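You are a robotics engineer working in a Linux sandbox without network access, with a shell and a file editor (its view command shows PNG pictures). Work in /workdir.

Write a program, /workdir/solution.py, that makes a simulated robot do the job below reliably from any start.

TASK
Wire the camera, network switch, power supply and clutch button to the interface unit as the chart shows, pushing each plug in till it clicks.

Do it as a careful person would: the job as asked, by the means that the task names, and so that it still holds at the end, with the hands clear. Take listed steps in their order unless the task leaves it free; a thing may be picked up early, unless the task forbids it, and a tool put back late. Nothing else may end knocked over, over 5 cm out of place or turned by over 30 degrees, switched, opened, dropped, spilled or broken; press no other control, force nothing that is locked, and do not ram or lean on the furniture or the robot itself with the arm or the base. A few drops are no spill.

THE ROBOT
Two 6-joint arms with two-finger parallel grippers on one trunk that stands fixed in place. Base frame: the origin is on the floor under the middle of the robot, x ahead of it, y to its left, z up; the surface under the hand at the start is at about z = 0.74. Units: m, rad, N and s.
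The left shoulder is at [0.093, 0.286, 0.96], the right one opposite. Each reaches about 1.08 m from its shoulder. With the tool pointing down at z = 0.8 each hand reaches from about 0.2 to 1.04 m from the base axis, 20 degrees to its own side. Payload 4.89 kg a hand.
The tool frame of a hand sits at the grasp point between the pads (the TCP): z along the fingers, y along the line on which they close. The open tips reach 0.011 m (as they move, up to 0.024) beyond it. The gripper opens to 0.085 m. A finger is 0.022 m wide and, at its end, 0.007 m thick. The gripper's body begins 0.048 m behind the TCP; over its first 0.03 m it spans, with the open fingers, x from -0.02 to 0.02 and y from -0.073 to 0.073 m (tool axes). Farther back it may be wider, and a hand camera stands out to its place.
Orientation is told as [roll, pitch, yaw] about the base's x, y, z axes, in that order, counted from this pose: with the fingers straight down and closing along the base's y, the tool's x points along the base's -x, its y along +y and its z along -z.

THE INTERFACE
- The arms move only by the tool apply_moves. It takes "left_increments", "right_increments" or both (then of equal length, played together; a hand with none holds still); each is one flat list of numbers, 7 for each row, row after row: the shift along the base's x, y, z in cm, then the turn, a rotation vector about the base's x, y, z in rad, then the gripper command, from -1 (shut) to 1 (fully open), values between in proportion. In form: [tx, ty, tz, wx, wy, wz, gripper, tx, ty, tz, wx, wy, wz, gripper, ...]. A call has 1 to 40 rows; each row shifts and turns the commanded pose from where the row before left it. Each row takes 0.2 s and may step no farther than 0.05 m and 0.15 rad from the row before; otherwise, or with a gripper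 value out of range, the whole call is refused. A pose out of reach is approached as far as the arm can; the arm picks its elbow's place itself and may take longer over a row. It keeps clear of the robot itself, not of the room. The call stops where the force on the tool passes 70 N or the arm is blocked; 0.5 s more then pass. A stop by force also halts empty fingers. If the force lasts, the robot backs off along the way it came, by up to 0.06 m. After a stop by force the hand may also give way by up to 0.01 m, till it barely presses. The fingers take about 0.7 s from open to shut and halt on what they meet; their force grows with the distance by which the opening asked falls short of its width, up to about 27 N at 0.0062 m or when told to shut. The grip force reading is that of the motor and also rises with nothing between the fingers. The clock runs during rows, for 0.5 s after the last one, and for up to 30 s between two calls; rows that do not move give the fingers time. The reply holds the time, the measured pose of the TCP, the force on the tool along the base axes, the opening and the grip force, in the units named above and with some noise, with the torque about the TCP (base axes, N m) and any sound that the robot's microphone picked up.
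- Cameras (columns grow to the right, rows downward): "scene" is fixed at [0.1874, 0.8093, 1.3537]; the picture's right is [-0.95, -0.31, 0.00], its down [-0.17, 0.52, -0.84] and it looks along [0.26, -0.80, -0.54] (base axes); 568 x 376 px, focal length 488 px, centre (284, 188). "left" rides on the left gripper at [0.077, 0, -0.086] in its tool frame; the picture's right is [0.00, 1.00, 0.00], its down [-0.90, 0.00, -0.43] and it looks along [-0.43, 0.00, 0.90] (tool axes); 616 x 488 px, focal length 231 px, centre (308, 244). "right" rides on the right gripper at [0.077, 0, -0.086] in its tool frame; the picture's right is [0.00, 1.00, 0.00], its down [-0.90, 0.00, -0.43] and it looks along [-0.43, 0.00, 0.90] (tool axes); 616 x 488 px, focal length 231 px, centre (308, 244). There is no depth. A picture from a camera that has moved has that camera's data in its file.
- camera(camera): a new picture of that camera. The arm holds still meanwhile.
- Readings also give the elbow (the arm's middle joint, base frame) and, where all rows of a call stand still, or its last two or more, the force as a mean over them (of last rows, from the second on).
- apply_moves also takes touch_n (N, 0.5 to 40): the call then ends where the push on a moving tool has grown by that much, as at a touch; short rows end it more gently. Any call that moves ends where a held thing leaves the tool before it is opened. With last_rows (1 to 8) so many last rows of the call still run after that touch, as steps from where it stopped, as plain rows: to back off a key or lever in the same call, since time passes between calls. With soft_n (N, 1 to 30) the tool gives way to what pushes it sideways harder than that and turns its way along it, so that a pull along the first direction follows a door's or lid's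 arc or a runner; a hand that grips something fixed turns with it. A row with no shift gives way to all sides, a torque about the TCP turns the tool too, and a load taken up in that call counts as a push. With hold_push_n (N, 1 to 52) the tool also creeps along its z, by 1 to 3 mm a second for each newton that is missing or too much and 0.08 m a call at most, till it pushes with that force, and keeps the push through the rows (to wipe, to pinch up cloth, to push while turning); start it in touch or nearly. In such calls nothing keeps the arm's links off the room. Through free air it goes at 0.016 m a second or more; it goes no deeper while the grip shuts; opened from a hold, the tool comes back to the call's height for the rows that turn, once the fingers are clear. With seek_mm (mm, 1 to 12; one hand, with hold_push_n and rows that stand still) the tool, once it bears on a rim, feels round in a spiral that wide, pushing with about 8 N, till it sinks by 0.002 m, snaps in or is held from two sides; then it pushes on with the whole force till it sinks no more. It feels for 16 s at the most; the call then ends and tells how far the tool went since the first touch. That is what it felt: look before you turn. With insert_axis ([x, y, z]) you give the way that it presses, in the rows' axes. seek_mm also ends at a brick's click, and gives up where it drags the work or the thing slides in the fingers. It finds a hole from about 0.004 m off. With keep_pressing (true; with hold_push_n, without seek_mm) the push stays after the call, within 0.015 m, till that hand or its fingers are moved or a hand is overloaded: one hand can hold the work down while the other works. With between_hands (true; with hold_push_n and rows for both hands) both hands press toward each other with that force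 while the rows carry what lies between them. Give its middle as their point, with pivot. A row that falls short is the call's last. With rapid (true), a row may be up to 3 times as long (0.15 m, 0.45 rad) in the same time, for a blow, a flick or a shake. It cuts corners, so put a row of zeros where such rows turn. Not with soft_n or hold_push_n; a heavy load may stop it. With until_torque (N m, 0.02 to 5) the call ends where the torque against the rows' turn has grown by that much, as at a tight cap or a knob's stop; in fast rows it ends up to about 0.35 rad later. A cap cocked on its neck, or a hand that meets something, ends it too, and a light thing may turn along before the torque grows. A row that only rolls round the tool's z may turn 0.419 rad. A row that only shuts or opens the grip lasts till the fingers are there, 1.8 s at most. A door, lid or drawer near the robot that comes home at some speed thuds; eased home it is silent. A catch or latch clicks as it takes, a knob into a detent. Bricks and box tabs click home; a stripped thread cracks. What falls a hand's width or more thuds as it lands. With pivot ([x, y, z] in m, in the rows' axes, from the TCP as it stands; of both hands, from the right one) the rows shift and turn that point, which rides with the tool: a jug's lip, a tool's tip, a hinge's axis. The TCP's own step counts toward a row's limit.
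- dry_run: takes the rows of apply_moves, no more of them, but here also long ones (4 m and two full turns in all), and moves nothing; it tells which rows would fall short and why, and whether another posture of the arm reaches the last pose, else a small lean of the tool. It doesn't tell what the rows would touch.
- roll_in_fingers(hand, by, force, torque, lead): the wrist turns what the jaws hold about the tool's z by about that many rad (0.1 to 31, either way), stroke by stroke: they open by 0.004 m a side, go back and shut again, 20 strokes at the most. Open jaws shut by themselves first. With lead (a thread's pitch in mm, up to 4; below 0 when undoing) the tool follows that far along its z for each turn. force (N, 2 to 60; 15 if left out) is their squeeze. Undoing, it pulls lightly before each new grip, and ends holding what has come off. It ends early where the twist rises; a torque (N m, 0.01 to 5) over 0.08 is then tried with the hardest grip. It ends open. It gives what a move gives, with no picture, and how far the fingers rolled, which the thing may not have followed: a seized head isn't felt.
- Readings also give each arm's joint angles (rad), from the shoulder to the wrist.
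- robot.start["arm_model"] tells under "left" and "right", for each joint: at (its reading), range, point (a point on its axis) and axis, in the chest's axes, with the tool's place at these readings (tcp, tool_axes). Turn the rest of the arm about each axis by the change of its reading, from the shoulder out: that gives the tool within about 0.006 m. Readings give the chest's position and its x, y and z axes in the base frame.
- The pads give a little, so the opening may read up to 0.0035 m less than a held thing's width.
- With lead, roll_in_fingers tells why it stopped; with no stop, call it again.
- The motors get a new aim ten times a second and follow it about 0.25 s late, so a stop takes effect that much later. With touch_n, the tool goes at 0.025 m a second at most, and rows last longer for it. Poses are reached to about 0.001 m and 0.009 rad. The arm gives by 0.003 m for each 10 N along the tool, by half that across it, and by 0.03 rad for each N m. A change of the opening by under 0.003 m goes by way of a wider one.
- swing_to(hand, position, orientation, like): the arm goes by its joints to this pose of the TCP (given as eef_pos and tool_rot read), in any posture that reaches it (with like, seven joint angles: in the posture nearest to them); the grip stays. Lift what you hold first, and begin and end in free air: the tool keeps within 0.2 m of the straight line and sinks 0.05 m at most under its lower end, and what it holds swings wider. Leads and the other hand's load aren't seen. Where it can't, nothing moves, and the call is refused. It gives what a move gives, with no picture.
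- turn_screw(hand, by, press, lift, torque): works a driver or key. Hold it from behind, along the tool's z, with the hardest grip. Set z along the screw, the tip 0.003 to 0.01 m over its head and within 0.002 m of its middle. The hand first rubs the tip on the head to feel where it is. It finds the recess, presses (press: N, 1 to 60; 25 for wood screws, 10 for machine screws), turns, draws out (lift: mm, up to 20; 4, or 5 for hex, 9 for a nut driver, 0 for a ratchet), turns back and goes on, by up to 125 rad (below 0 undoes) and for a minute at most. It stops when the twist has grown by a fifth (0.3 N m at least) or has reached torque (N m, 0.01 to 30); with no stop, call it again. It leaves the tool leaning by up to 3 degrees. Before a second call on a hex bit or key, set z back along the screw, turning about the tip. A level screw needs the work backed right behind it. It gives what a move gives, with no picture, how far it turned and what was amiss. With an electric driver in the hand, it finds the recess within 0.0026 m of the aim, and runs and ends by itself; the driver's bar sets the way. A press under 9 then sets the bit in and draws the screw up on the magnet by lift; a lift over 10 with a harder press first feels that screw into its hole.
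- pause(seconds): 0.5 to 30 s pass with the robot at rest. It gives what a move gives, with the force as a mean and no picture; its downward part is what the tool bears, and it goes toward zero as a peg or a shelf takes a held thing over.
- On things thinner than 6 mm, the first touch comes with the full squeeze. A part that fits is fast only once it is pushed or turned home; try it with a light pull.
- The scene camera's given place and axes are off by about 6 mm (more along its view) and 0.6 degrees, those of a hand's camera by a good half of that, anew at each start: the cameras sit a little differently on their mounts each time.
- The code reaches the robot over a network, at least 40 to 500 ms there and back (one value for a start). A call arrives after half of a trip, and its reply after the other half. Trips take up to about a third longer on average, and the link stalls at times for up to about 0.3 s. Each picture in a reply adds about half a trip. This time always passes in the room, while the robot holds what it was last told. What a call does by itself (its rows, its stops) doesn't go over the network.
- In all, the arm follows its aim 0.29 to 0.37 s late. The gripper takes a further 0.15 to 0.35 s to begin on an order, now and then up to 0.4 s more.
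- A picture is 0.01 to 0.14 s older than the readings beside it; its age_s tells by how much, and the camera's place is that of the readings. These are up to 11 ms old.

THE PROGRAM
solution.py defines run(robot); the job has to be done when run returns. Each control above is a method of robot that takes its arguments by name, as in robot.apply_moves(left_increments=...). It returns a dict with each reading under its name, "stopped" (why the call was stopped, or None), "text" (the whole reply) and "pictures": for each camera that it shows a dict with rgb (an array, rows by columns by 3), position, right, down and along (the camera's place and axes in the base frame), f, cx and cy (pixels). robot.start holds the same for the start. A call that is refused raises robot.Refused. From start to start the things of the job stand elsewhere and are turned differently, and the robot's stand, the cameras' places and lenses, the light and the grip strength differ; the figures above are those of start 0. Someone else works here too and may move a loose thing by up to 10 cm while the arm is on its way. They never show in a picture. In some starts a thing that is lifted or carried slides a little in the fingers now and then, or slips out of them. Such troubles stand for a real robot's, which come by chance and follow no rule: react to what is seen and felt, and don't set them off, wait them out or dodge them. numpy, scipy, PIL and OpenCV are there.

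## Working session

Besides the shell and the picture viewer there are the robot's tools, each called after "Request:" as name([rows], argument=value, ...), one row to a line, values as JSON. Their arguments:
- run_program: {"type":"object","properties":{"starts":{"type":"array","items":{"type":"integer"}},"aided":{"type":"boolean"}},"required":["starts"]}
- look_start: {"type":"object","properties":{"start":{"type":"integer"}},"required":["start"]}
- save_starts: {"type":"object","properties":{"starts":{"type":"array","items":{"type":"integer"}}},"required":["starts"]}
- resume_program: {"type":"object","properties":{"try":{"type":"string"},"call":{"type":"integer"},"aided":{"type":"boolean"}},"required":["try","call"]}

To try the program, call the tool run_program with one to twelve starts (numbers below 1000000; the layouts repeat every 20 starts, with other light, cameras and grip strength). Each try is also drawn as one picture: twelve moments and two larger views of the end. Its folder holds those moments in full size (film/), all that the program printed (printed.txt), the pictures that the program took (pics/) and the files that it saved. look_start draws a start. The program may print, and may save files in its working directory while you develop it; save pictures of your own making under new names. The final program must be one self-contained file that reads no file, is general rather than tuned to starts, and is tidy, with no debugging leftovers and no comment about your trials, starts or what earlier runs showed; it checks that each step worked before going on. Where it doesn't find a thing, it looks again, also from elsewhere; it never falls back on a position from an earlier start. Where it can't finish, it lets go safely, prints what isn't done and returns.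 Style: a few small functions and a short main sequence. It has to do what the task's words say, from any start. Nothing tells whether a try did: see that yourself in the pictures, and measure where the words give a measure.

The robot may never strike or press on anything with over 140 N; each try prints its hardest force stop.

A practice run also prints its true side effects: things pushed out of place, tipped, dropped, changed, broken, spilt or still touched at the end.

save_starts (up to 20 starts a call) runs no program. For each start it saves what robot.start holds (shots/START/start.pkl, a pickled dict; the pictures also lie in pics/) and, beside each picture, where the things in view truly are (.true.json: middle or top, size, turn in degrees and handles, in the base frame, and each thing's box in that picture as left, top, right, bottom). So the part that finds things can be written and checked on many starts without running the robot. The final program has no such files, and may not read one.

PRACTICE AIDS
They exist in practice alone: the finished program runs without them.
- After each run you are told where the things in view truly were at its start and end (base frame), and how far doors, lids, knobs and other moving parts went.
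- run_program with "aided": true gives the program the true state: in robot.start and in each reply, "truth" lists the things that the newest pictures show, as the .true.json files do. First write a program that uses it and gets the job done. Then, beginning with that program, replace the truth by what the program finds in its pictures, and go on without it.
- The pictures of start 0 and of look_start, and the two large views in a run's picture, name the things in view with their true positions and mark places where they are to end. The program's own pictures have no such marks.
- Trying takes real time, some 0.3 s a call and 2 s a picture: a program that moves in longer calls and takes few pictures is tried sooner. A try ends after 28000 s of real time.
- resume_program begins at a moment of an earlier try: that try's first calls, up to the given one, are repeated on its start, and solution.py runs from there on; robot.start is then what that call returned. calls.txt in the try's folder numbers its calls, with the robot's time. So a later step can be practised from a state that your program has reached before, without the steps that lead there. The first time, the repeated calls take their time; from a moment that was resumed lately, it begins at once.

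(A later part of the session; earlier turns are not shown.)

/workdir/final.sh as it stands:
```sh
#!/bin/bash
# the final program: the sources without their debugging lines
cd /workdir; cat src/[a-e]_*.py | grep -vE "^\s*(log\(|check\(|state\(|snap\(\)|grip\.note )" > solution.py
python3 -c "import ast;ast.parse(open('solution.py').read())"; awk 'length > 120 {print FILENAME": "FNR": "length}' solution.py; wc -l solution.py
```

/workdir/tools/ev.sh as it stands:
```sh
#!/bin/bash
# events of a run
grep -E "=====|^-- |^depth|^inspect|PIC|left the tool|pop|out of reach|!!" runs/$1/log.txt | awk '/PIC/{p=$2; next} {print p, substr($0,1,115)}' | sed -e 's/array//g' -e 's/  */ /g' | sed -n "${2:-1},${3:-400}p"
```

Request:
run_program(starts=[60,64,65,69,73,79], aided=true)

```text
start 60: the program ran to its end; ended at 749 s after 364 calls; force stops 0; side effects: none; picture: runs/032_start60/film.png
truly, at the start (base frame, m): blue lead middle [0.416, -0.094, 0.743]; blue plug middle [0.387, 0.067, 0.747], turned 19.0 degrees; blue plug middle [0.339, 0.05, 0.747], turned 19.0 degrees; yellow lead middle [0.495, -0.057, 0.743]; yellow plug middle [0.499, 0.078, 0.747], turned 9.0 degrees; yellow plug middle [0.449, 0.071, 0.747], turned 9.0 degrees; red lead middle [0.376, 0.28, 0.743]; red plug middle [0.391, 0.147, 0.747], turned 176.0 degrees; red plug middle [0.341, 0.151, 0.747], turned 176.0 degrees; green lead middle [0.5, 0.353, 0.743]; green plug middle [0.539, 0.191, 0.747], turned -175.0 degrees; green plug middle [0.489, 0.187, 0.747], turned -175.0 degrees; wiring chart middle [0.837, 0.067, 0.873], turned -84.0 degrees; gear cover middle [0.63, -0.49, 0.76], turned -90.0 degrees; thumb nut middle [0.53, -0.48, 0.747], turned -90.0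 degrees; light switch rocker middle [0.985, 0.35, 1.123], turned to 7.0 degrees (shut -7.0, open 7.0)
truly, at the end (base frame, m): blue lead middle [0.408, 0.272, 0.755]; blue plug middle [0.549, 0.127, 0.78], turned -91.0 degrees; blue plug middle [0.549, 0.424, 0.78], turned -89.0 degrees; yellow lead middle [0.434, 0.231, 0.758]; yellow plug middle [0.551, 0.178, 0.78], turned -91.0 degrees; yellow plug middle [0.552, 0.3, 0.78], turned -90.0 degrees; red lead middle [0.435, -0.053, 0.766]; red plug middle [0.55, 0.022, 0.78], turned -90.0 degrees; red plug middle [0.55, -0.1, 0.78], turned 90.0 degrees; green lead middle [0.5, 0.353, 0.743]; green plug middle [0.539, 0.191, 0.747], turned -175.0 degrees; green plug middle [0.489, 0.187, 0.747], turned -175.0 degrees; toothed slide middle [0.375, -0.651, 0.76], turned -90.0 degrees; new pinion middle [0.4, -0.55, 0.751], turned -90.0 degrees; thumb nut middle [0.53, -0.54, 0.747], turned -90.0 degrees; thumb nut middle [0.53, -0.48, 0.747], turned -90.0 degrees
truly, parts that move: light switch rocker turns from -7 (shut) to 7 (open) degrees: 7 at the start, 7 to 7 on the way, 7 at the end
Not done: the green lead is not plugged into the interface unit.
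Not done: the green lead is not plugged into the clutch button.

start 64: the program ran to its end; ended at 824 s after 330 calls; force stops 0; side effects: none; picture: runs/032_start64/film.png
truly, at the start (base frame, m): blue lead middle [0.352, -0.326, 0.743]; blue plug middle [0.397, -0.169, 0.747], turned -7.0 degrees; blue plug middle [0.347, -0.163, 0.747], turned -7.0 degrees; yellow lead middle [0.521, -0.317, 0.743]; yellow plug middle [0.495, -0.181, 0.747], turned 36.0 degrees; yellow plug middle [0.454, -0.21, 0.747], turned 36.0 degrees; red lead middle [0.463, 0.226, 0.743]; red plug middle [0.512, 0.101, 0.747], turned -169.0 degrees; red plug middle [0.463, 0.092, 0.747], turned -169.0 degrees; green lead middle [0.414, 0.073, 0.743]; green plug middle [0.509, -0.064, 0.747], turned -154.0 degrees; green plug middle [0.464, -0.086, 0.747], turned -154.0 degrees; wiring chart middle [0.838, -0.219, 0.873], turned -83.0 degrees; thumb nut middle [0.53, -0.68, 0.747], turned -90.0 degrees; gear cover middle [0.63, -0.69, 0.76], turned -90.0 degrees
truly, at the end (base frame, m): blue lead middle [0.407, 0.077, 0.756]; blue plug middle [0.549, -0.073, 0.78], turned -92.0 degrees; blue plug middle [0.549, 0.225, 0.78], turned -90.0 degrees; yellow lead middle [0.437, 0.051, 0.763]; yellow plug middle [0.551, -0.022, 0.78], turned -90.0 degrees; yellow plug middle [0.551, 0.1, 0.78], turned 90.0 degrees; red lead middle [0.437, -0.256, 0.763]; red plug middle [0.549, -0.178, 0.78], turned -90.0 degrees; red plug middle [0.55, -0.3, 0.78], turned 90.0 degrees; green lead middle [0.413, 0.073, 0.743]; green plug middle [0.509, -0.064, 0.747], turned -154.0 degrees; green plug middle [0.463, -0.084, 0.747], turned -151.0 degrees; thumb nut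 middle [0.53, -0.68, 0.747], turned -90.0 degrees; new pinion middle [0.4, -0.75, 0.751], turned -90.0 degrees; thumb nut middle [0.53, -0.74, 0.747], turned -90.0 degrees; gear cover middle [0.63, -0.69, 0.76], turned -90.0 degrees
Not done: the green lead is not plugged into the interface unit.
Not done: the green lead is not plugged into the clutch button.

start 65: the program ran to its end; ended at 1220 s after 497 calls; force stops 0; side effects: none; picture: runs/032_start65/film.png
truly, at the start (base frame, m): blue lead middle [0.366, -0.222, 0.743]; blue plug middle [0.425, -0.069, 0.747], turned -12.0 degrees; blue plug middle [0.376, -0.059, 0.747], turned -12.0 degrees; yellow lead middle [0.557, -0.173, 0.743]; yellow plug middle [0.541, -0.037, 0.747], turned 22.0 degrees; yellow plug middle [0.494, -0.056, 0.747], turned 22.0 degrees; red lead middle [0.377, 0.229, 0.743]; red plug middle [0.414, 0.1, 0.747], turned -175.0 degrees; red plug middle [0.364, 0.095, 0.747], turned -175.0 degrees; green lead middle [0.446, 0.396, 0.743]; green plug middle [0.558, 0.274, 0.747], turned -146.0 degrees; green plug middle [0.516, 0.246, 0.747], turned -146.0 degrees; light switch rocker middle [1.035, 0.35, 1.123], turned to 7.0 degrees (shut -7.0, open 7.0); wiring chart middle [0.912, 0.025, 0.873], turned -91.0 degrees
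truly, at the end (base frame, m): blue lead middle [0.46, 0.275, 0.757]; blue plug middle [0.599, 0.126, 0.779], turned -91.0 degrees; blue plug middle [0.599, 0.425, 0.78], turned -90.0 degrees; yellow lead middle [0.532, 0.076, 0.761]; yellow plug middle [0.6, 0.178, 0.78], turned -90.0 degrees; yellow plug middle [0.457, 0.186, 0.747], turned 17.0 degrees; red lead middle [0.49, -0.061, 0.766]; red plug middle [0.599, 0.022, 0.78], turned -90.0 degrees; red plug middle [0.6, -0.1, 0.779], turned 91.0 degrees; green lead middle [0.446, 0.396, 0.743]; green plug middle [0.558, 0.274, 0.747], turned -146.0 degrees; green plug middle [0.517, 0.246, 0.747], turned -146.0 degrees; toothed slide middle [0.425, -0.651, 0.76], turned -90.0 degrees; new pinion middle [0.45, -0.55, 0.751], turned -90.0 degrees; thumb nut middle [0.58, -0.54, 0.747], turned -90.0 degrees; toothed slide middle [0.435, -0.769, 0.76], turned 90.0 degrees
truly, parts that move: light switch rocker turns from -7 (shut) to 7 (open) degrees: 7 at the start, 7 to 7 on the way, 7 at the end
Not done: the green lead is not plugged into the interface unit.
Not done: the yellow lead is not plugged into the network switch.
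Not done: the green lead is not plugged into the clutch button.

start 69: the program ran to its end; ended at 873 s after 376 calls; force stops 0; side effects: none; picture: runs/032_start69/film.png
truly, at the start (base frame, m): blue lead middle [0.372, -0.302, 0.743]; blue plug middle [0.376, -0.139, 0.747], turned 8.0 degrees; blue plug middle [0.326, -0.146, 0.747], turned 8.0 degrees; yellow lead middle [0.469, -0.38, 0.743]; yellow plug middle [0.516, -0.253, 0.747], turned -10.0 degrees; yellow plug middle [0.467, -0.244, 0.747], turned -10.0 degrees; red lead middle [0.367, 0.155, 0.743]; red plug middle [0.388, 0.023, 0.747], turned 178.0 degrees; red plug middle [0.338, 0.024, 0.747], turned 178.0 degrees; green lead middle [0.491, 0.181, 0.743]; green plug middle [0.524, 0.014, 0.747], turned 166.0 degrees; green plug middle [0.475, 0.026, 0.747], turned 166.0 degrees; wiring chart middle [0.853, -0.114, 0.873], turned -95.0 degrees
truly, at the end (base frame, m): blue lead middle [0.408, 0.075, 0.754]; blue plug middle [0.549, -0.074, 0.78], turned -90.0 degrees; blue plug middle [0.549, 0.225, 0.78], turned -90.0 degrees; yellow lead middle [0.442, 0.064, 0.769]; yellow plug middle [0.551, -0.022, 0.78], turned -89.0 degrees; yellow plug middle [0.551, 0.1, 0.78], turned 90.0 degrees; red lead middle [0.434, -0.253, 0.764]; red plug middle [0.549, -0.178, 0.78], turned -89.0 degrees; red plug middle [0.55, -0.3, 0.78], turned 91.0 degrees; green lead middle [0.491, 0.181, 0.743]; green plug middle [0.524, 0.014, 0.747], turned 166.0 degrees; green plug middle [0.475, 0.026, 0.747], turned 166.0 degrees; thumb nut middle [0.53, -0.68, 0.747], turned -90.0 degrees; new pinion middle [0.4, -0.75, 0.751], turned -90.0 degrees; thumb nut middle [0.53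, -0.74, 0.747], turned -90.0 degrees; gear cover middle [0.63, -0.69, 0.76], turned -90.0 degrees
Not done: the green lead is not plugged into the interface unit.
Not done: the green lead is not plugged into the clutch button.

start 73: the program ran to its end; ended at 674 s after 318 calls; force stops 0; side effects: none; picture: runs/032_start73/film.png
truly, at the start (base frame, m): blue lead middle [0.382, -0.087, 0.743]; blue plug middle [0.407, 0.074, 0.747], turned 0.0 degrees; blue plug middle [0.357, 0.074, 0.747], turned 0.0 degrees; yellow lead middle [0.545, -0.183, 0.743]; yellow plug middle [0.569, -0.05, 0.747], turned 0.0 degrees; yellow plug middle [0.519, -0.05, 0.747], turned 0.0 degrees; red lead middle [0.439, 0.385, 0.743]; red plug middle [0.447, 0.251, 0.747], turned 173.0 degrees; red plug middle [0.397, 0.257, 0.747], turned 173.0 degrees; green lead middle [0.553, 0.423, 0.743]; green plug middle [0.552, 0.253, 0.747], turned 154.0 degrees; green plug middle [0.507, 0.276, 0.747], turned 154.0 degrees; wiring chart middle [0.873, -0.046, 0.873], turned -100.0 degrees
truly, at the end (base frame, m): blue lead middle [0.458, 0.275, 0.754]; blue plug middle [0.599, 0.126, 0.78], turned -90.0 degrees; blue plug middle [0.6, 0.425, 0.78], turned -90.0 degrees; yellow lead middle [0.49, 0.254, 0.767]; yellow plug middle [0.601, 0.179, 0.78], turned -92.0 degrees; yellow plug middle [0.601, 0.3, 0.78], turned 90.0 degrees; red lead middle [0.488, -0.058, 0.763]; red plug middle [0.6, 0.022, 0.78], turned -90.0 degrees; red plug middle [0.6, -0.1, 0.78], turned 90.0 degrees; green lead middle [0.553, 0.423, 0.743]; green plug middle [0.552, 0.253, 0.747], turned 154.0 degrees; green plug middle [0.507, 0.276, 0.747], turned 153.0 degrees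; toothed slide middle [0.425, -0.651, 0.76], turned -90.0 degrees; new pinion middle [0.45, -0.55, 0.751], turned -90.0 degrees; thumb nut middle [0.58, -0.54, 0.747], turned -90.0 degrees; toothed slide middle [0.435, -0.769, 0.76], turned 90.0 degrees
Not done: the green lead is not plugged into the interface unit.
Not done: the green lead is not plugged into the clutch button.

start 79: the program ran to its end; ended at 951 s after 397 calls; force stops 0; side effects: none; picture: runs/032_start79/film.png
truly, at the start (base frame, m): blue lead middle [0.412, -0.215, 0.743]; blue plug middle [0.419, -0.051, 0.747], turned 6.0 degrees; blue plug middle [0.369, -0.057, 0.747], turned 6.0 degrees; yellow lead middle [0.52, -0.251, 0.743]; yellow plug middle [0.534, -0.116, 0.747], turned 5.0 degrees; yellow plug middle [0.484, -0.121, 0.747], turned 5.0 degrees; red lead middle [0.376, 0.195, 0.743]; red plug middle [0.447, 0.082, 0.747], turned -158.0 degrees; red plug middle [0.401, 0.063, 0.747], turned -158.0 degrees; green lead middle [0.545, 0.299, 0.743]; green plug middle [0.57, 0.135, 0.747], turned 180.0 degrees; green plug middle [0.519, 0.135, 0.747], turned 180.0 degrees; wiring chart middle [0.867, -0.141, 0.873], turned -95.0 degrees; thumb nut middle [0.58, -0.63, 0.747], turned -90.0 degrees
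truly, at the end (base frame, m): blue lead middle [0.459, 0.124, 0.754]; blue plug middle [0.599, -0.024, 0.78], turned -90.0 degrees; blue plug middle [0.6, 0.275, 0.78], turned -90.0 degrees; yellow lead middle [0.5, 0.12, 0.77]; yellow plug middle [0.601, 0.028, 0.78], turned -90.0 degrees; yellow plug middle [0.601, 0.15, 0.78], turned 90.0 degrees; red lead middle [0.486, -0.205, 0.767]; red plug middle [0.6, -0.128, 0.78], turned -90.0 degrees; red plug middle [0.6, -0.25, 0.78], turned 90.0 degrees; green lead middle [0.546, 0.299, 0.743]; green plug middle [0.57, 0.135, 0.747], turned 180.0 degrees; green plug middle [0.523, 0.135, 0.747], turned 180.0 degrees; new pinion middle [0.45, -0.7, 0.751], turned -90.0 degrees; thumb nut middle [0.58, -0.63, 0.747], turned -90.0 degrees; toothed slide middle [0.425, -0.801, 0.76], turned -90.0 degrees; thumb nut middle [0.58, -0.69, 0.747], turned -90.0 degrees
Not done: the green lead is not plugged into the interface unit.
Not done: the green lead is not plugged into the clutch button.
```

```bash
cd /workdir; python3 tools/brief.py 032 | cut -c1-300; grep -hE -B2 "heard: .*pop" runs/032_*/log.txt | cut -c1-170; tools/ev.sh 032_start65 5 34
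```

```text
60 |Y: Pu21 ok Bd25 d Pd28 lost34 R! R Bd42 d Pd45 ok |B: Pu49 ok Pd53 ok |R: L Pu61 ok Pd65 lost71 R Pd75 ok
64 |Y: Pu21 ok Pd25 lost31 R! lost37 R Pd41 ok |B: Pu45 ok Pd49 ok |R: L Pu57 ok Pd61 lost67 R Pd71 ok
65 |Y: Pu21 x tx tx tx tok Pd25 lost31 R lost37 R lost43 R lost49 R! Bd53 d |B: L Bu60 d Pu63 ok Bd67 d Prd70 TIP14 Pd73 ok |R: L Pu81 ok Pd85 lost91 R lost97 R Pd101 ok
69 |Y: Pru21 ok Bd25 d Pd28 lost34 R Pd38 ok |B: Pu42 Bu45 d Pu48 ok Pd52 ok |R: L Pu60 ok Pd64 OOR#289 OOR#290 lost70 R lost76 R Pd80 ok
73 |Y: Pru21 x tx tok Pd25 lost31 R Pd35 ok |B: Pu39 ok Pd43 ok |R: L Pu51 ok Pd55 lost61 R Pd65 ok
79 |Y: Pu21 ok Bd25 d Pd28 lost34 R lost40 R Bd44 d Pd47 ok |B: Pu51 ok Pd55 ok |R: L Pu63 ok Pd67 lost73 R lost79 R Pd83 ok
PIC23 depth tilted 0.1 [ 0.0091 0.0006 -0.0063] 
PIC23 depth tilted 0.1 [ 0.0077 0.0004 -0.0082] 
PIC23 depth tilted -0.4 [ 0.0181 0.0005 -0.001 ] snap
PIC24 ===== found yellow 1 of 1
PIC25 ===== ('yellow', 'device') ('left', ([-2.9912, 0.1 , 0. ]))
PIC26 !! drop [0.2828 0.2003 0.8 ] -2.221718727351745
PIC31 ===== found yellow 0 of 1
PIC32 -- traced from socket 47 (([0.3265, 0.1524, 0.743 ]), np.float64(-1.1009230322867176))
PIC32 -- drag left [0.3659 0.132 0.743 ] [0.0991 0. 0. ] 3 0 38
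PIC32 -- moved True
PIC37 ===== found yellow 0 of 1
PIC38 -- traced from socket 47 (([0.3251, 0.248 , 0.743 ]), np.float64(-0.6454820063102898))
PIC38 -- drag left [0.3674 0.2261 0.743 ] [-0.2955 0. 0. ] 3 0 38
PIC38 -- moved True
PIC43 ===== found yellow 0 of 1
PIC44 -- traced from socket 47 (([0.3243, 0.2521, 0.743 ]), np.float64(-0.6053337586843722))
PIC44 -- drag left [0.378 0.2261 0.743 ] [-0.2553 0. 0. ] 3 0 36
PIC44 -- moved True
PIC49 ===== found yellow 0 of 1
PIC50 -- traced from socket 47 (([0.3246, 0.2534, 0.743 ]), np.float64(-0.5528047567865555))
PIC50 -- drag left [0.4257 0.2181 0.743 ] [-0.2028 0. 0. ] 3 0 28
PIC50 -- moved False
PIC52 ===== found yellow 1 of 1
PIC53 ===== ('yellow', 'device') BLOCKED
PIC53 -- drag left [0.4408 0.1087 0.743 ] [-0.8562 0. 0. ] 4 0 (0.126, ([0.4545, 0.1699, 0.747 ]), np.float
PIC53 -- moved True
PIC55 ===== found blue 2 of 2
PIC57 -- traced 66 44.333333333333336 [ 0.3582 -0.2941 0.743 ]
PIC57 -- drag right [ 0.3482 -0.3431 0.743 ] [0.3705 0. 0. ] 1 4 0.0020000000000000018
PIC57 -- moved True
```

```bash
cd /workdir && cp -r src src_v032 && ./final.sh && python3 -m pyflakes solution.py 2>&1 | head; grep -nE "log\(|check\(|state\(|snap\(|note|open\(|truth" solution.py; cat src/b_sockets.py; sed -n '/^def reels/,/^def pull/p' solution.py
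```

```text
1081 solution.py
python3.13: No module named pyflakes

# ---------------------------------------------------------------- sockets

def frame_colour(rgb, colour):
    """How strongly each pixel has the colour of a socket's frame."""
    r, g, b = np.moveaxis(rgb, -1, 0)
    if colour == "red":
        return r - np.maximum(g, b) - np.maximum(g - b, 0)
    if colour == "green":
        return g - np.maximum(r, b)
    return b - np.maximum(r, g) if colour == "blue" else np.minimum(r, g) - b


def frame_scores(view, colour, xs, ys):
    """For a socket at each x and y (1 mm apart): the contrast of its frame, of which one side may be hidden."""
    image = frame_colour(view.rgb, colour)
    scores = []
    for x in xs:
        face = view.sample(image, grid(x * X + SOCKET_Z * Z, Z, np.arange(-22, 23) * 0.001, Y, ys))
        sides = []
        for axis, size, half in ((0, (21, 3), 11), (1, (3, 17), 14)):
            line = cv2.blur(face, size)
            ridge = line - np.maximum(np.roll(line, 4, axis), np.roll(line, -4, axis))
            ridge = ndimage.maximum_filter1d(ridge, 3, axis)
            sides += [np.roll(ridge, half, axis), np.roll(ridge, -half, axis)]
        scores.append(np.sort(np.maximum(sides, 0), 0)[:2].mean(0)[18:27].max(0))
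    return np.array(scores)


def find_unit(view):
    """Rough places of the four sockets of the interface unit, or None."""
    xs, ys = np.arange(0.38, 0.85, 0.004), view.place[1] + np.arange(-400, 400) * 0.001
    scores = [np.roll(ndimage.maximum_filter1d(frame_scores(view, colour, xs, ys), 5, 1),
                      -round(k * UNIT_PITCH * 1000), 1) for k, colour in enumerate(UNIT_ORDER)]
    scores = np.sqrt(np.clip(scores, 0, 25))
    i, j = np.unravel_index(scores.sum(0).argmax(), scores.shape[1:])
    if np.sort(scores[:, i, j])[1] < 1.7:
        return None
    return {(colour, "unit"): np.array([xs[i], ys[j] + k * UNIT_PITCH, SOCKET_Z])
            for k, colour in enumerate(UNIT_ORDER)}


def find_device(views, colour, unit_socket):
    """Rough place of the other socket of this colour, in line with the unit's; empty if it doesn't show."""
    best, found, xs = 4, {}, unit_socket[0] + np.array([-0.003, 0, 0.003])
    for view in views:
        ys = view.place[1] + np.arange(-120, 120) * 0.001
        scores = ndimage.uniform_filter(frame_scores(view, colour, xs, ys), 3) * (abs(ys - unit_socket[1]) > 0.08)
        i, j = np.unravel_index(scores.argmax(), scores.shape)
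        if scores[i, j] > best:
            best, found = scores[i, j], {(colour, "device"): np.array([xs[i], ys[j], SOCKET_Z])}
    return found


def line_middle(profile, steps, near, reach):
    """Where a bright line crosses the profile within `reach` of `near`, or None."""
    wide = abs(steps - near) < reach + 0.003
    profile, steps = profile[wide], steps[wide]
    peak = np.where(abs(steps - near) < reach, profile, -np.inf).argmax()
    close = abs(steps - steps[peak]) < 0.0035
    floor = max(profile[close][0], profile[close][-1])
    if profile[peak] - floor < 5:
        return None
    weight = np.maximum(profile - floor - 0.3 * (profile[peak] - floor), 0) * close
    return weight @ steps / weight.sum()


def frame_pixel(view, colour, place):
    """The pixel of the middle of the frame near `place`, or None; a lead may hide its lower side."""
    to_camera = view.place - place
    if -to_camera[0] < 0.4 * np.linalg.norm(to_camera) or np.linalg.norm(to_camera) > 0.33:
        return None
    image, steps = frame_colour(view.rgb, colour), np.arange(-120, 121) * 0.0002
    for reach in (0.006, 0.002):
        face = view.sample(image, grid(place, Z, steps, Y, steps))
        profiles = face[abs(steps) < 0.007].mean(0), face[:, abs(steps) < 0.009].mean(1)
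        for profile, half, axis in zip(profiles, FRAME_HALF, (Y, Z)):
            low, high = (line_middle(profile, steps, s * half, reach) for s in (-1, 1))
            if high is None:
                return None
            if low is None or abs(high - low - 2 * half) > 0.0018:
                if axis is Y:
                    return None
                low = high - 2 * half
            place = place + axis * (low + high) / 2
    return view.project(place)


def adjust(views, sockets, mounts):
    """Fit the sockets' places and both cameras' mounts to the views; gives the sockets that were seen well."""
    seen = [(side, view, key, frame_pixel(view.remount(mounts[side]), key[0], place))
            for side, view in views for key, place in sockets.items()]
    seen = [s for s in seen if s[3] is not None]
    first = np.array(list(sockets.values()))

    def unpack(v):
        return dict(zip(mounts, v[:12].reshape(2, 6))), dict(zip(sockets, first + v[12:].reshape(-1, 3)))

    def misfit(v):
        mount, place = unpack(v)
        for side, view in views:
            view.remount(mount[side])
        pixels = [(view.project(place[key]) - pixel) / 0.25 for _, view, key, pixel in seen]
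        heights = np.array([p[2] for p in place.values()])
        return np.concatenate(pixels + [v[:12] / np.tile([0.004] * 3 + [0.008] * 3, 2), v[12:] / 0.03,
                                        (heights - heights.mean()) / 0.0003])

    fit = least_squares(misfit, np.zeros(12 + first.size), loss="soft_l1", x_scale=0.001)
    for old, new in zip((mounts, sockets), unpack(fit.x)):
        old.update(new)
    errors = np.linalg.norm(fit.fun[:2 * len(seen)].reshape(-1, 2), axis=1)
    good = [key for (_, _, key, _), error in zip(seen, errors) if error < 4]
    log('sightings', len(seen), np.sort(errors)[[len(seen) // 2, -2, -1]], [good.count(k) for k in sockets])
    return {key for key in sockets if good.count(key) >= 2}

def reels(bench, colour):
    """Ways to fetch a loose plug to open table by lifting the cable that runs to it from the lead's seated plug."""
    socket, toward = bench.anchors(colour)[0], bench.toward(colour)
    view = bench.look_from((bench.face_x - 0.13, socket[1], TABLE_Z + 0.24), (0, 0, 0))
    cable = trace_cable(view, fit_plug(view, Plug(colour, socket), SEATED), LENGTH[colour] - 0.16)
    clutter, spot = Clutter(view, colour), np.array([bench.open_spot(colour)[0], socket[1], TABLE_Z])
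    for k in range(len(cable) - 1, 25, -2):
        (point, yaw), slack = cable[k], 0.006 * k - 0.025
        loose = LENGTH[colour] - slack - 0.08
        if loose < 0.26:      # so short an end stands out stiffly from the fingers, and is swung round with them
            path = spot + np.array([(0.06, 0, 0.13), (0.06, 0.14 * toward, 0.13), (0.06, 0.14 * toward, 0.03)])
            swing = wrap(-toward * np.pi / 2 - yaw)
        else:
            height = min(loose + 0.05, 0.9 * slack + 0.04)
            top = spot + np.sqrt(max(loose ** 2 - height ** 2, 0)) * heading(yaw) + height * Z
            top[0] = min(top[0], bench.face_x)
            path, swing = np.array([top] + laying(spot, -toward * Y, loose)[1:]), 0
        for grip in pinches(bench, clutter, point, yaw):
            angles = [grip.angles] + 2 * [grip.angles + [swing, 0, 0]]
            yield grip, list(zip(bench.tethered(colour, path, slack), angles)), []


def pinch(hand, grip):
    """Shut the fingers on a lead, and higher up if it arches off the table; tells whether they hold it."""
    hand.move(*grip.above, grip.width)
    if not grip.take(hand):
        return False
    if hand.opening < 0.0005:
        hand.move(width=grip.width + 0.006, rest=1)
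        hand.move(hand.place + 0.025 * Z, step=0.01)
        hand.move(width=0, rest=1)
    return hand.opening > 0.0005


def move_lead(bench, ways):
    """Pinch the cable and take it along the first of the ways that a hand can go; tells whether that worked."""
    ways = list(islice(ways, 40))
    for hand in bench.hands_for(np.mean([ways[0][0].pad[1], ways[0][1][-1][0][1]])) if ways else ():
        for grip, pulling, lowering in ways:
            if hand.reaches(grip.above, grip.pose, *pulling, *lowering):
                pinched = pinch(hand, grip)
                moved = pinched and pull(hand, grip, pulling, lowering)
                bench.tried += [grip.pad, hand.place]
                hand.let_go(grip.width + 0.02 * pinched)      # a bent cable would wedge in a narrow gap
                return moved
    return False


def pull(hand, grip, pulling, lowering):
```

Request:
run_program(starts=[101,104,106,108,109,113,116,119,122,125,131,137])

```text
start 101: the program ran to its end; ended at 636 s after 307 calls; force stops 0; side effects: none; picture: runs/033_start101/film.png
truly, at the start (base frame, m): blue lead middle [0.33, -0.316, 0.743]; blue plug middle [0.321, -0.153, 0.747], turned 12.0 degrees; blue plug middle [0.272, -0.163, 0.747], turned 12.0 degrees; yellow lead middle [0.453, -0.258, 0.743]; yellow plug middle [0.463, -0.123, 0.747], turned 6.0 degrees; yellow plug middle [0.413, -0.128, 0.747], turned 6.0 degrees; red lead middle [0.257, 0.122, 0.743]; red plug middle [0.316, 0.003, 0.747], turned -164.0 degrees; red plug middle [0.268, -0.011, 0.747], turned -164.0 degrees; green lead middle [0.322, 0.149, 0.743]; green plug middle [0.412, 0.01, 0.747], turned -156.0 degrees; green plug middle [0.366, -0.011, 0.747], turned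 -156.0 degrees; wiring chart middle [0.783, -0.171, 0.873], turned -92.0 degrees; gear cover middle [0.58, -0.59, 0.76], turned -90.0 degrees; thumb nut middle [0.48, -0.58, 0.747], turned -90.0 degrees
truly, at the end (base frame, m): blue lead middle [0.358, 0.172, 0.755]; blue plug middle [0.499, 0.026, 0.78], turned -91.0 degrees; blue plug middle [0.499, 0.324, 0.781], turned -89.0 degrees; yellow lead middle [0.373, 0.129, 0.76]; yellow plug middle [0.501, 0.078, 0.78], turned -90.0 degrees; yellow plug middle [0.501, 0.2, 0.78], turned -90.0 degrees; red lead middle [0.374, -0.138, 0.758]; red plug middle [0.499, -0.078, 0.781], turned -89.0 degrees; red plug middle [0.499, -0.2, 0.781], turned -91.0 degrees; green lead middle [0.358, -0.177, 0.76]; green plug middle [0.502, -0.325, 0.78], turned 90.0 degrees; green plug middle [0.502, -0.026, 0.78], turned 90.0 degrees; thumb nut middle [0.48, -0.58, 0.747], turned -90.0 degrees; thumb nut middle [0.48, -0.64, 0.747], turned -90.0 degrees; new pinion middle [0.35, -0.65, 0.751], turned -90.0 degrees; gear cover middle [0.58, -0.59, 0.76], turned -90.0 degrees

start 104: the program ran to its end; ended at 616 s after 287 calls; force stops 0; side effects: none; picture: runs/033_start104/film.png
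truly, at the start (base frame, m): blue lead middle [0.352, -0.326, 0.743]; blue plug middle [0.397, -0.17, 0.747], turned -7.0 degrees; blue plug middle [0.347, -0.163, 0.747], turned -7.0 degrees; yellow lead middle [0.521, -0.317, 0.743]; yellow plug middle [0.495, -0.181, 0.747], turned 36.0 degrees; yellow plug middle [0.454, -0.21, 0.747], turned 36.0 degrees; red lead middle [0.463, 0.225, 0.743]; red plug middle [0.512, 0.101, 0.747], turned -169.0 degrees; red plug middle [0.463, 0.092, 0.747], turned -169.0 degrees; green lead middle [0.414, 0.073, 0.743]; green plug middle [0.509, -0.064, 0.747], turned -154.0 degrees; green plug middle [0.464, -0.086, 0.747], turned -154.0 degrees; wiring chart middle [0.838, -0.219, 0.873], turned -83.0 degrees; gear cover middle [0.63, -0.69, 0.76], turned -90.0 degrees; thumb nut middle [0.53, -0.68, 0.747], turned -90.0 degrees
truly, at the end (base frame, m): blue lead middle [0.408, 0.075, 0.754]; blue plug middle [0.549, -0.074, 0.78], turned -91.0 degrees; blue plug middle [0.549, 0.225, 0.78], turned -89.0 degrees; yellow lead middle [0.424, 0.05, 0.757]; yellow plug middle [0.551, -0.022, 0.78], turned -91.0 degrees; yellow plug middle [0.551, 0.1, 0.78], turned -89.0 degrees; red lead middle [0.422, -0.242, 0.758]; red plug middle [0.55, -0.178, 0.78], turned -90.0 degrees; red plug middle [0.55, -0.3, 0.78], turned -90.0 degrees; green lead middle [0.407, -0.268, 0.756]; green plug middle [0.552, -0.126, 0.78], turned -90.0 degrees; green plug middle [0.552, -0.425, 0.78], turned -90.0 degrees; thumb nut middle [0.53, -0.68, 0.747], turned -90.0 degrees; new pinion middle [0.4, -0.75, 0.751], turned -90.0 degrees; thumb nut middle [0.53, -0.74, 0.747], turned -90.0 degrees; gear cover middle [0.63, -0.69, 0.76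], turned -90.0 degrees

start 106: the program ran to its end; ended at 1026 s after 420 calls; force stops 0; side effects: none; picture: runs/033_start106/film.png
truly, at the start (base frame, m): blue lead middle [0.284, -0.303, 0.743]; blue plug middle [0.346, -0.151, 0.747], turned -13.0 degrees; blue plug middle [0.297, -0.14, 0.747], turned -13.0 degrees; yellow lead middle [0.389, -0.251, 0.743]; yellow plug middle [0.467, -0.14, 0.747], turned -24.0 degrees; yellow plug middle [0.421, -0.12, 0.747], turned -24.0 degrees; red lead middle [0.238, 0.079, 0.738]; red plug middle [0.326, -0.021, 0.747], turned -148.0 degrees; red plug middle [0.283, -0.047, 0.747], turned -148.0 degrees; green lead middle [0.367, 0.134, 0.743]; green plug middle [0.458, -0.006, 0.747], turned -156.0 degrees; green plug middle [0.412, -0.026, 0.747], turned -156.0 degrees; gear cover middle [0.58, -0.69, 0.76], turned -90.0 degrees; thumb nut middle [0.48, -0.68, 0.747], turned -90.0 degrees; thumb nut middle [0.48, -0.74, 0.747], turned -90.0 degrees; wiring chart middle [0.78, -0.158, 0.873], turned -90.0 degrees
truly, at the end (base frame, m): blue lead middle [0.358, 0.078, 0.76]; blue plug middle [0.499, 0.225, 0.78], turned 90.0 degrees; blue plug middle [0.499, -0.074, 0.78], turned 90.0 degrees; yellow lead middle [0.373, 0.037, 0.758]; yellow plug middle [0.501, -0.022, 0.78], turned -90.0 degrees; yellow plug middle [0.501, 0.1, 0.78], turned -90.0 degrees; red lead middle [0.372, -0.234, 0.758]; red plug middle [0.5, -0.178, 0.78], turned -90.0 degrees; red plug middle [0.5, -0.3, 0.78], turned -90.0 degrees; green lead middle [0.357, -0.272, 0.757]; green plug middle [0.502, -0.126, 0.78], turned -90.0 degrees; green plug middle [0.502, -0.425, 0.78], turned -90.0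 degrees; thumb nut middle [0.48, -0.68, 0.747], turned -90.0 degrees; thumb nut middle [0.48, -0.74, 0.747], turned -90.0 degrees; gear cover middle [0.58, -0.69, 0.76], turned -90.0 degrees; new pinion middle [0.35, -0.75, 0.751], turned -90.0 degrees

start 108: the program ran to its end; ended at 822 s after 369 calls; force stops 0; side effects: none; picture: runs/033_start108/film.png
truly, at the start (base frame, m): blue lead middle [0.29, -0.259, 0.743]; blue plug middle [0.348, -0.106, 0.747], turned -12.0 degrees; blue plug middle [0.299, -0.096, 0.747], turned -12.0 degrees; yellow lead middle [0.46, -0.09, 0.743]; yellow plug middle [0.476, 0.044, 0.747], turned 4.0 degrees; yellow plug middle [0.426, 0.041, 0.747], turned 4.0 degrees; red lead middle [0.268, 0.226, 0.743]; red plug middle [0.34, 0.113, 0.747], turned -158.0 degrees; red plug middle [0.293, 0.094, 0.747], turned -158.0 degrees; green lead middle [0.399, 0.344, 0.743]; green plug middle [0.484, 0.202, 0.747], turned -158.0 degrees; green plug middle [0.437, 0.183, 0.747], turned -158.0 degrees; wiring chart middle [0.783, -0.089, 0.873], turned -96.0 degrees
truly, at the end (base frame, m): blue lead middle [0.357, 0.224, 0.756]; blue plug middle [0.499, 0.076, 0.78], turned -91.0 degrees; blue plug middle [0.499, 0.374, 0.78], turned -89.0 degrees; yellow lead middle [0.372, 0.191, 0.758]; yellow plug middle [0.501, 0.128, 0.78], turned -90.0 degrees; yellow plug middle [0.502, 0.25, 0.78], turned -90.0 degrees; red lead middle [0.373, -0.096, 0.763]; red plug middle [0.5, -0.15, 0.78], turned 90.0 degrees; red plug middle [0.5, -0.028, 0.78], turned 90.0 degrees; green lead middle [0.357, -0.123, 0.755]; green plug middle [0.502, 0.024, 0.78], turned -90.0 degrees; green plug middle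 [0.502, -0.275, 0.78], turned -90.0 degrees; thumb nut middle [0.48, -0.59, 0.747], turned -90.0 degrees; new pinion middle [0.35, -0.6, 0.751], turned -90.0 degrees; thumb nut middle [0.48, -0.53, 0.747], turned -90.0 degrees; toothed slide middle [0.325, -0.701, 0.76], turned -90.0 degrees

start 109: the program ran to its end; ended at 701 s after 326 calls; force stops 0; side effects: none; picture: runs/033_start109/film.png
truly, at the start (base frame, m): blue lead middle [0.372, -0.302, 0.743]; blue plug middle [0.376, -0.139, 0.747], turned 8.0 degrees; blue plug middle [0.326, -0.146, 0.747], turned 8.0 degrees; yellow lead middle [0.469, -0.38, 0.743]; yellow plug middle [0.516, -0.253, 0.747], turned -10.0 degrees; yellow plug middle [0.467, -0.244, 0.747], turned -10.0 degrees; red lead middle [0.367, 0.155, 0.743]; red plug middle [0.388, 0.023, 0.747], turned 178.0 degrees; red plug middle [0.338, 0.024, 0.747], turned 178.0 degrees; green lead middle [0.491, 0.181, 0.743]; green plug middle [0.524, 0.014, 0.747], turned 166.0 degrees; green plug middle [0.475, 0.026, 0.747], turned 166.0 degrees; thumb nut middle [0.53, -0.68, 0.747], turned -90.0 degrees; gear cover middle [0.63, -0.69, 0.76], turned -90.0 degrees; thumb nut middle [0.53, -0.74, 0.747], turned -90.0 degrees; wiring chart middle [0.853, -0.114, 0.873], turned -95.0 degrees
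truly, at the end (base frame, m): blue lead middle [0.409, 0.075, 0.754]; blue plug middle [0.549, -0.074, 0.78], turned -90.0 degrees; blue plug middle [0.549, 0.225, 0.78], turned -90.0 degrees; yellow lead middle [0.423, 0.032, 0.759]; yellow plug middle [0.551, -0.022, 0.78], turned -90.0 degrees; yellow plug middle [0.551, 0.1, 0.78], turned -90.0 degrees; red lead middle [0.423, -0.236, 0.758]; red plug middle [0.55, -0.178, 0.78], turned -90.0 degrees; red plug middle [0.55, -0.3, 0.781], turned -90.0 degrees; green lead middle [0.408, -0.281, 0.756]; green plug middle [0.552, -0.126, 0.78], turned -90.0 degrees; green plug middle [0.552, -0.425, 0.78], turned -91.0 degrees; thumb nut middle [0.53, -0.68, 0.747], turned -90.0 degrees; new pinion middle [0.4, -0.75, 0.751], turned -90.0 degrees; thumb nut middle [0.53, -0.74, 0.747], turned -90.0 degrees; gear cover middle [0.63, -0.69, 0.76], turned -90.0 degrees
truly, parts that move: light switch rocker turns from -7 (shut) to 7 (open) degrees: 7 at the start, 7 to 7 on the way, 7 at the end

start 113: the program ran to its end; ended at 667 s after 316 calls; force stops 0; side effects: none; picture: runs/033_start113/film.png
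truly, at the start (base frame, m): blue lead middle [0.382, -0.087, 0.743]; blue plug middle [0.407, 0.074, 0.747], turned 0.0 degrees; blue plug middle [0.357, 0.074, 0.747], turned 0.0 degrees; yellow lead middle [0.545, -0.183, 0.743]; yellow plug middle [0.569, -0.05, 0.747], turned 0.0 degrees; yellow plug middle [0.519, -0.05, 0.747], turned 0.0 degrees; red lead middle [0.439, 0.385, 0.743]; red plug middle [0.447, 0.251, 0.747], turned 173.0 degrees; red plug middle [0.397, 0.257, 0.747], turned 173.0 degrees; green lead middle [0.553, 0.423, 0.743]; green plug middle [0.552, 0.253, 0.747], turned 154.0 degrees; green plug middle [0.507, 0.276, 0.747], turned 154.0 degrees; wiring chart middle [0.873, -0.046, 0.873], turned -100.0 degrees; gear cover middle [0.68, -0.49, 0.76], turned -90.0 degrees; thumb nut middle [0.58, -0.48, 0.747], turned -90.0 degrees; light switch rocker middle [1.035, 0.35, 1.123], turned to 7.0 degrees (shut -7.0, open 7.0)
truly, at the end (base frame, m): blue lead middle [0.458, 0.275, 0.756]; blue plug middle [0.599, 0.126, 0.78], turned -90.0 degrees; blue plug middle [0.6, 0.425, 0.78], turned -90.0 degrees; yellow lead middle [0.473, 0.236, 0.757]; yellow plug middle [0.601, 0.178, 0.78], turned -90.0 degrees; yellow plug middle [0.601, 0.3, 0.78], turned -90.0 degrees; red lead middle [0.472, -0.038, 0.757]; red plug middle [0.6, 0.022, 0.779], turned -90.0 degrees; red plug middle [0.6, -0.1, 0.78], turned -89.0 degrees; green lead middle [0.459, -0.085, 0.756]; green plug middle [0.602, 0.074, 0.78], turned -90.0 degrees; green plug middle [0.602, -0.225, 0.78], turned -90.0 degrees; toothed slide middle [0.425, -0.651, 0.76], turned -90.0 degrees; new pinion middle [0.45, -0.55, 0.751], turned -90.0 degrees; thumb nut middle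 [0.58, -0.54, 0.747], turned -90.0 degrees; toothed slide middle [0.435, -0.769, 0.76], turned 90.0 degrees
truly, parts that move: light switch rocker turns from -7 (shut) to 7 (open) degrees: 7 at the start, 7 to 7 on the way, 7 at the end

start 116: the program ran to its end; ended at 778 s after 381 calls; force stops 0; side effects: none; picture: runs/033_start116/film.png
truly, at the start (base frame, m): blue lead middle [0.276, -0.297, 0.743]; blue plug middle [0.298, -0.135, 0.747], turned 1.0 degrees; blue plug middle [0.248, -0.136, 0.747], turned 1.0 degrees; yellow lead middle [0.417, -0.242, 0.743]; yellow plug middle [0.407, -0.106, 0.747], turned 19.0 degrees; yellow plug middle [0.36, -0.122, 0.747], turned 19.0 degrees; red lead middle [0.239, 0.113, 0.743]; red plug middle [0.255, -0.02, 0.747], turned 176.0 degrees; red plug middle [0.205, -0.016, 0.747], turned 176.0 degrees; green lead middle [0.381, 0.181, 0.743]; green plug middle [0.397, 0.012, 0.747], turned 161.0 degrees; green plug middle [0.349, 0.028, 0.747], turned 161.0 degrees; wiring chart middle [0.741, -0.102, 0.873], turned -86.0 degrees
truly, at the end (base frame, m): blue lead middle [0.307, 0.122, 0.755]; blue plug middle [0.449, -0.023, 0.78], turned -92.0 degrees; blue plug middle [0.45, 0.275, 0.78], turned -90.0 degrees; yellow lead middle [0.323, 0.094, 0.757]; yellow plug middle [0.451, 0.028, 0.78], turned -90.0 degrees; yellow plug middle [0.451, 0.15, 0.78], turned -90.0 degrees; red lead middle [0.323, -0.185, 0.76]; red plug middle [0.45, -0.25, 0.78], turned 90.0 degrees; red plug middle [0.45, -0.128, 0.78], turned 90.0 degrees; green lead middle [0.307, -0.233, 0.756]; green plug middle [0.452, -0.076, 0.78], turned -90.0 degrees; green plug middle [0.452,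 -0.375, 0.78], turned -90.0 degrees; thumb nut middle [0.43, -0.63, 0.747], turned -90.0 degrees; gear cover middle [0.53, -0.64, 0.76], turned -90.0 degrees; thumb nut middle [0.43, -0.69, 0.747], turned -90.0 degrees; new pinion middle [0.3, -0.7, 0.751], turned -90.0 degrees

start 119: the program ran to its end; ended at 678 s after 302 calls; force stops 0; side effects: none; picture: runs/033_start119/film.png
truly, at the start (base frame, m): blue lead middle [0.412, -0.215, 0.743]; blue plug middle [0.419, -0.051, 0.747], turned 6.0 degrees; blue plug middle [0.369, -0.057, 0.747], turned 6.0 degrees; yellow lead middle [0.52, -0.251, 0.743]; yellow plug middle [0.534, -0.116, 0.747], turned 5.0 degrees; yellow plug middle [0.484, -0.121, 0.747], turned 5.0 degrees; red lead middle [0.376, 0.195, 0.743]; red plug middle [0.447, 0.082, 0.747], turned -158.0 degrees; red plug middle [0.401, 0.063, 0.747], turned -158.0 degrees; green lead middle [0.545, 0.299, 0.743]; green plug middle [0.57, 0.135, 0.747], turned 180.0 degrees; green plug middle [0.519, 0.135, 0.747], turned 180.0 degrees; wiring chart middle [0.867, -0.141, 0.873], turned -95.0 degrees
truly, at the end (base frame, m): blue lead middle [0.458, 0.121, 0.755]; blue plug middle [0.599, -0.024, 0.78], turned -90.0 degrees; blue plug middle [0.599, 0.275, 0.78], turned -90.0 degrees; yellow lead middle [0.474, 0.094, 0.756]; yellow plug middle [0.601, 0.028, 0.78], turned -90.0 degrees; yellow plug middle [0.601, 0.15, 0.78], turned -90.0 degrees; red lead middle [0.473, -0.182, 0.759]; red plug middle [0.599, -0.128, 0.781], turned -90.0 degrees; red plug middle [0.6, -0.25, 0.78], turned -90.0 degrees; green lead middle [0.457, -0.225, 0.757]; green plug middle [0.602, -0.076, 0.78], turned -90.0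 degrees; green plug middle [0.602, -0.375, 0.78], turned -90.0 degrees; new pinion middle [0.45, -0.7, 0.751], turned -90.0 degrees; thumb nut middle [0.58, -0.63, 0.747], turned -90.0 degrees; toothed slide middle [0.425, -0.801, 0.76], turned -90.0 degrees; thumb nut middle [0.58, -0.69, 0.747], turned -90.0 degrees
truly, parts that move: light switch rocker turns from -7 (shut) to 7 (open) degrees: 7 at the start, 7 to 7 on the way, 7 at the end

start 122: the program ran to its end; ended at 1004 s after 445 calls; force stops 0; side effects: station green lead a on the floor; station green lead b on the floor; picture: runs/033_start122/film.png
truly, at the start (base frame, m): blue lead middle [0.484, -0.334, 0.743]; blue plug middle [0.427, -0.18, 0.747], turned 28.0 degrees; blue plug middle [0.384, -0.206, 0.747], turned 30.0 degrees; yellow lead middle [0.473, -0.318, 0.745]; yellow plug middle [0.572, -0.225, 0.747], turned -33.0 degrees; yellow plug middle [0.531, -0.195, 0.747], turned -37.0 degrees; red lead middle [0.425, 0.108, 0.743]; red plug middle [0.423, -0.025, 0.747], turned 169.0 degrees; red plug middle [0.374, -0.015, 0.747], turned 168.0 degrees; green lead middle [0.568, 0.072, 0.743]; green plug middle [0.55, -0.097, 0.747], turned 146.0 degrees; green plug middle [0.509, -0.068, 0.747], turned 146.0 degrees; gear cover middle [0.68, -0.69, 0.76], turned -90.0 degrees; thumb nut middle [0.58, -0.68, 0.747], turned -90.0 degrees; wiring chart middle [0.878, -0.285, 0.873], turned -95.0 degrees; thumb nut middle [0.58, -0.74, 0.747], turned -90.0 degrees
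truly, at the end (base frame, m): blue lead middle [0.458, 0.072, 0.755]; blue plug middle [0.599, -0.074, 0.78], turned -90.0 degrees; blue plug middle [0.599, 0.225, 0.78], turned -89.0 degrees; yellow lead middle [0.472, 0.039, 0.76]; yellow plug middle [0.601, -0.022, 0.78], turned -90.0 degrees; yellow plug middle [0.601, 0.1, 0.78], turned -90.0 degrees; red lead middle [0.472, -0.233, 0.759]; red plug middle [0.6, -0.178, 0.78], turned -90.0 degrees; red plug middle [0.6, -0.3, 0.78], turned -90.0 degrees; green lead middle [0.294, -0.351, 0.003]; green plug middle [0.182, -0.239, 0.007], turned 10.0 degrees; green plug middle [0.209, -0.228, 0.007], turned 13.0 degrees; new pinion middle [0.45, -0.75, 0.751], turned -90.0 degrees; thumb nut middle [0.58, -0.68, 0.747], turned -90.0 degrees; thumb nut middle [0.58, -0.74, 0.747], turned -90.0 degrees; toothed slide middle [0.425, -0.851, 0.76], turned -90.0 degrees
Not done: the green lead is not plugged into the interface unit.
Not done: the green lead is not plugged into the clutch button.

start 125: the program ran to its end; ended at 602 s after 309 calls; force stops 0; side effects: none; picture: runs/033_start125/film.png
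truly, at the start (base frame, m): blue lead middle [0.366, -0.222, 0.743]; blue plug middle [0.425, -0.069, 0.747], turned -12.0 degrees; blue plug middle [0.376, -0.059, 0.747], turned -12.0 degrees; yellow lead middle [0.557, -0.173, 0.743]; yellow plug middle [0.541, -0.037, 0.747], turned 22.0 degrees; yellow plug middle [0.494, -0.056, 0.747], turned 22.0 degrees; red lead middle [0.377, 0.229, 0.743]; red plug middle [0.414, 0.1, 0.747], turned -175.0 degrees; red plug middle [0.364, 0.095, 0.747], turned -175.0 degrees; green lead middle [0.446, 0.396, 0.743]; green plug middle [0.558, 0.274, 0.747], turned -146.0 degrees; green plug middle [0.516, 0.246, 0.747], turned -146.0 degrees
truly, at the end (base frame, m): blue lead middle [0.456, 0.277, 0.756]; blue plug middle [0.598, 0.128, 0.781], turned -96.0 degrees; blue plug middle [0.598, 0.424, 0.78], turned -87.0 degrees; yellow lead middle [0.488, 0.236, 0.76]; yellow plug middle [0.601, 0.178, 0.779], turned -90.0 degrees; yellow plug middle [0.601, 0.3, 0.779], turned -90.0 degrees; red lead middle [0.48, -0.042, 0.772]; red plug middle [0.6, -0.099, 0.781], turned 89.0 degrees; red plug middle [0.6, 0.022, 0.78], turned -90.0 degrees; green lead middle [0.457, -0.072, 0.755]; green plug middle [0.602, 0.074, 0.78], turned -90.0 degrees; green plug middle [0.602, -0.225, 0.78], turned -90.0 degrees; toothed slide middle [0.425, -0.651, 0.76], turned -90.0 degrees; new pinion middle [0.45, -0.55, 0.751], turned -90.0 degrees; thumb nut middle [0.58, -0.54, 0.747], turned -90.0 degrees; toothed slide middle [0.435, -0.769, 0.76], turned 90.0 degrees

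start 131: the program ran to its end; ended at 790 s after 392 calls; force stops 0; side effects: none; picture: runs/033_start131/film.png
truly, at the start (base frame, m): blue lead middle [0.527, -0.259, 0.744]; blue plug middle [0.482, -0.101, 0.747], turned 17.0 degrees; blue plug middle [0.44, -0.123, 0.747], turned 26.0 degrees; yellow lead middle [0.544, -0.219, 0.743]; yellow plug middle [0.611, -0.104, 0.747], turned -13.0 degrees; yellow plug middle [0.565, -0.083, 0.747], turned -19.0 degrees; red lead middle [0.424, 0.147, 0.743]; red plug middle [0.483, 0.027, 0.747], turned -165.0 degrees; red plug middle [0.435, 0.014, 0.747], turned -165.0 degrees; green lead middle [0.563, 0.166, 0.743]; green plug middle [0.609, 0.007, 0.747], turned -173.0 degrees; green plug middle [0.559, 0.001, 0.747], turned -173.0 degrees
truly, at the end (base frame, m): blue lead middle [0.587, 0.155, 0.769]; blue plug middle [0.648, 0.025, 0.781], turned -89.0 degrees; blue plug middle [0.649, 0.325, 0.781], turned -89.0 degrees; yellow lead middle [0.523, 0.138, 0.757]; yellow plug middle [0.651, 0.078, 0.78], turned -92.0 degrees; yellow plug middle [0.652, 0.2, 0.78], turned -90.0 degrees; red lead middle [0.522, -0.135, 0.759]; red plug middle [0.65, -0.078, 0.78], turned -91.0 degrees; red plug middle [0.649, -0.2, 0.78], turned -92.0 degrees; green lead middle [0.506, -0.17, 0.757]; green plug middle [0.652, -0.026, 0.78], turned -90.0 degrees; green plug middle [0.651, -0.325, 0.78], turned -91.0 degrees; new pinion middle [0.5, -0.65, 0.751], turned -90.0 degrees; toothed slide middle [0.475, -0.751, 0.76], turned -90.0 degrees; thumb nut middle [0.63, -0.58, 0.747], turned -90.0 degrees; thumb nut middle [0.63, -0.64, 0.747], turned -90.0 degrees

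start 137: the program ran to its end; ended at 783 s after 361 calls; force stops 0; side effects: none; picture: runs/033_start137/film.png
truly, at the start (base frame, m): blue lead middle [0.44, -0.143, 0.743]; blue plug middle [0.431, 0.02, 0.747], turned 13.0 degrees; blue plug middle [0.382, 0.01, 0.747], turned 14.0 degrees; yellow lead middle [0.518, -0.18, 0.743]; yellow plug middle [0.544, -0.043, 0.747], turned -3.0 degrees; yellow plug middle [0.498, -0.052, 0.747], turned 1.0 degrees; red lead middle [0.354, 0.209, 0.742]; red plug middle [0.413, 0.089, 0.747], turned -164.0 degrees; red plug middle [0.365, 0.076, 0.747], turned -164.0 degrees; green lead middle [0.509, 0.231, 0.743]; green plug middle [0.561, 0.074, 0.747], turned -170.0 degrees; green plug middle [0.511, 0.065, 0.747], turned -170.0 degrees; thumb nut middle [0.58, -0.53, 0.747], turned -90.0 degrees; gear cover middle [0.68, -0.54, 0.76], turned -90.0 degrees
truly, at the end (base frame, m): blue lead middle [0.457, 0.225, 0.756]; blue plug middle [0.599, 0.076, 0.779], turned -91.0 degrees; blue plug middle [0.599, 0.375, 0.78], turned -90.0 degrees; yellow lead middle [0.474, 0.184, 0.756]; yellow plug middle [0.601, 0.128, 0.78], turned -90.0 degrees; yellow plug middle [0.601, 0.25, 0.78], turned -90.0 degrees; red lead middle [0.472, -0.083, 0.767]; red plug middle [0.6, -0.15, 0.78], turned 90.0 degrees; red plug middle [0.599, -0.028, 0.781], turned 89.0 degrees; green lead middle [0.458, -0.115, 0.755]; green plug middle [0.602, 0.024, 0.78], turned -90.0 degrees; green plug middle [0.602, -0.275, 0.78], turned -90.0 degrees; new pinion middle [0.45, -0.6, 0.751], turned -90.0 degrees; toothed slide middle [0.425, -0.701, 0.76], turned -90.0 degrees; thumb nut middle [0.58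, -0.59, 0.747], turned -90.0 degrees; thumb nut middle [0.58, -0.53, 0.747], turned -90.0 degrees
```

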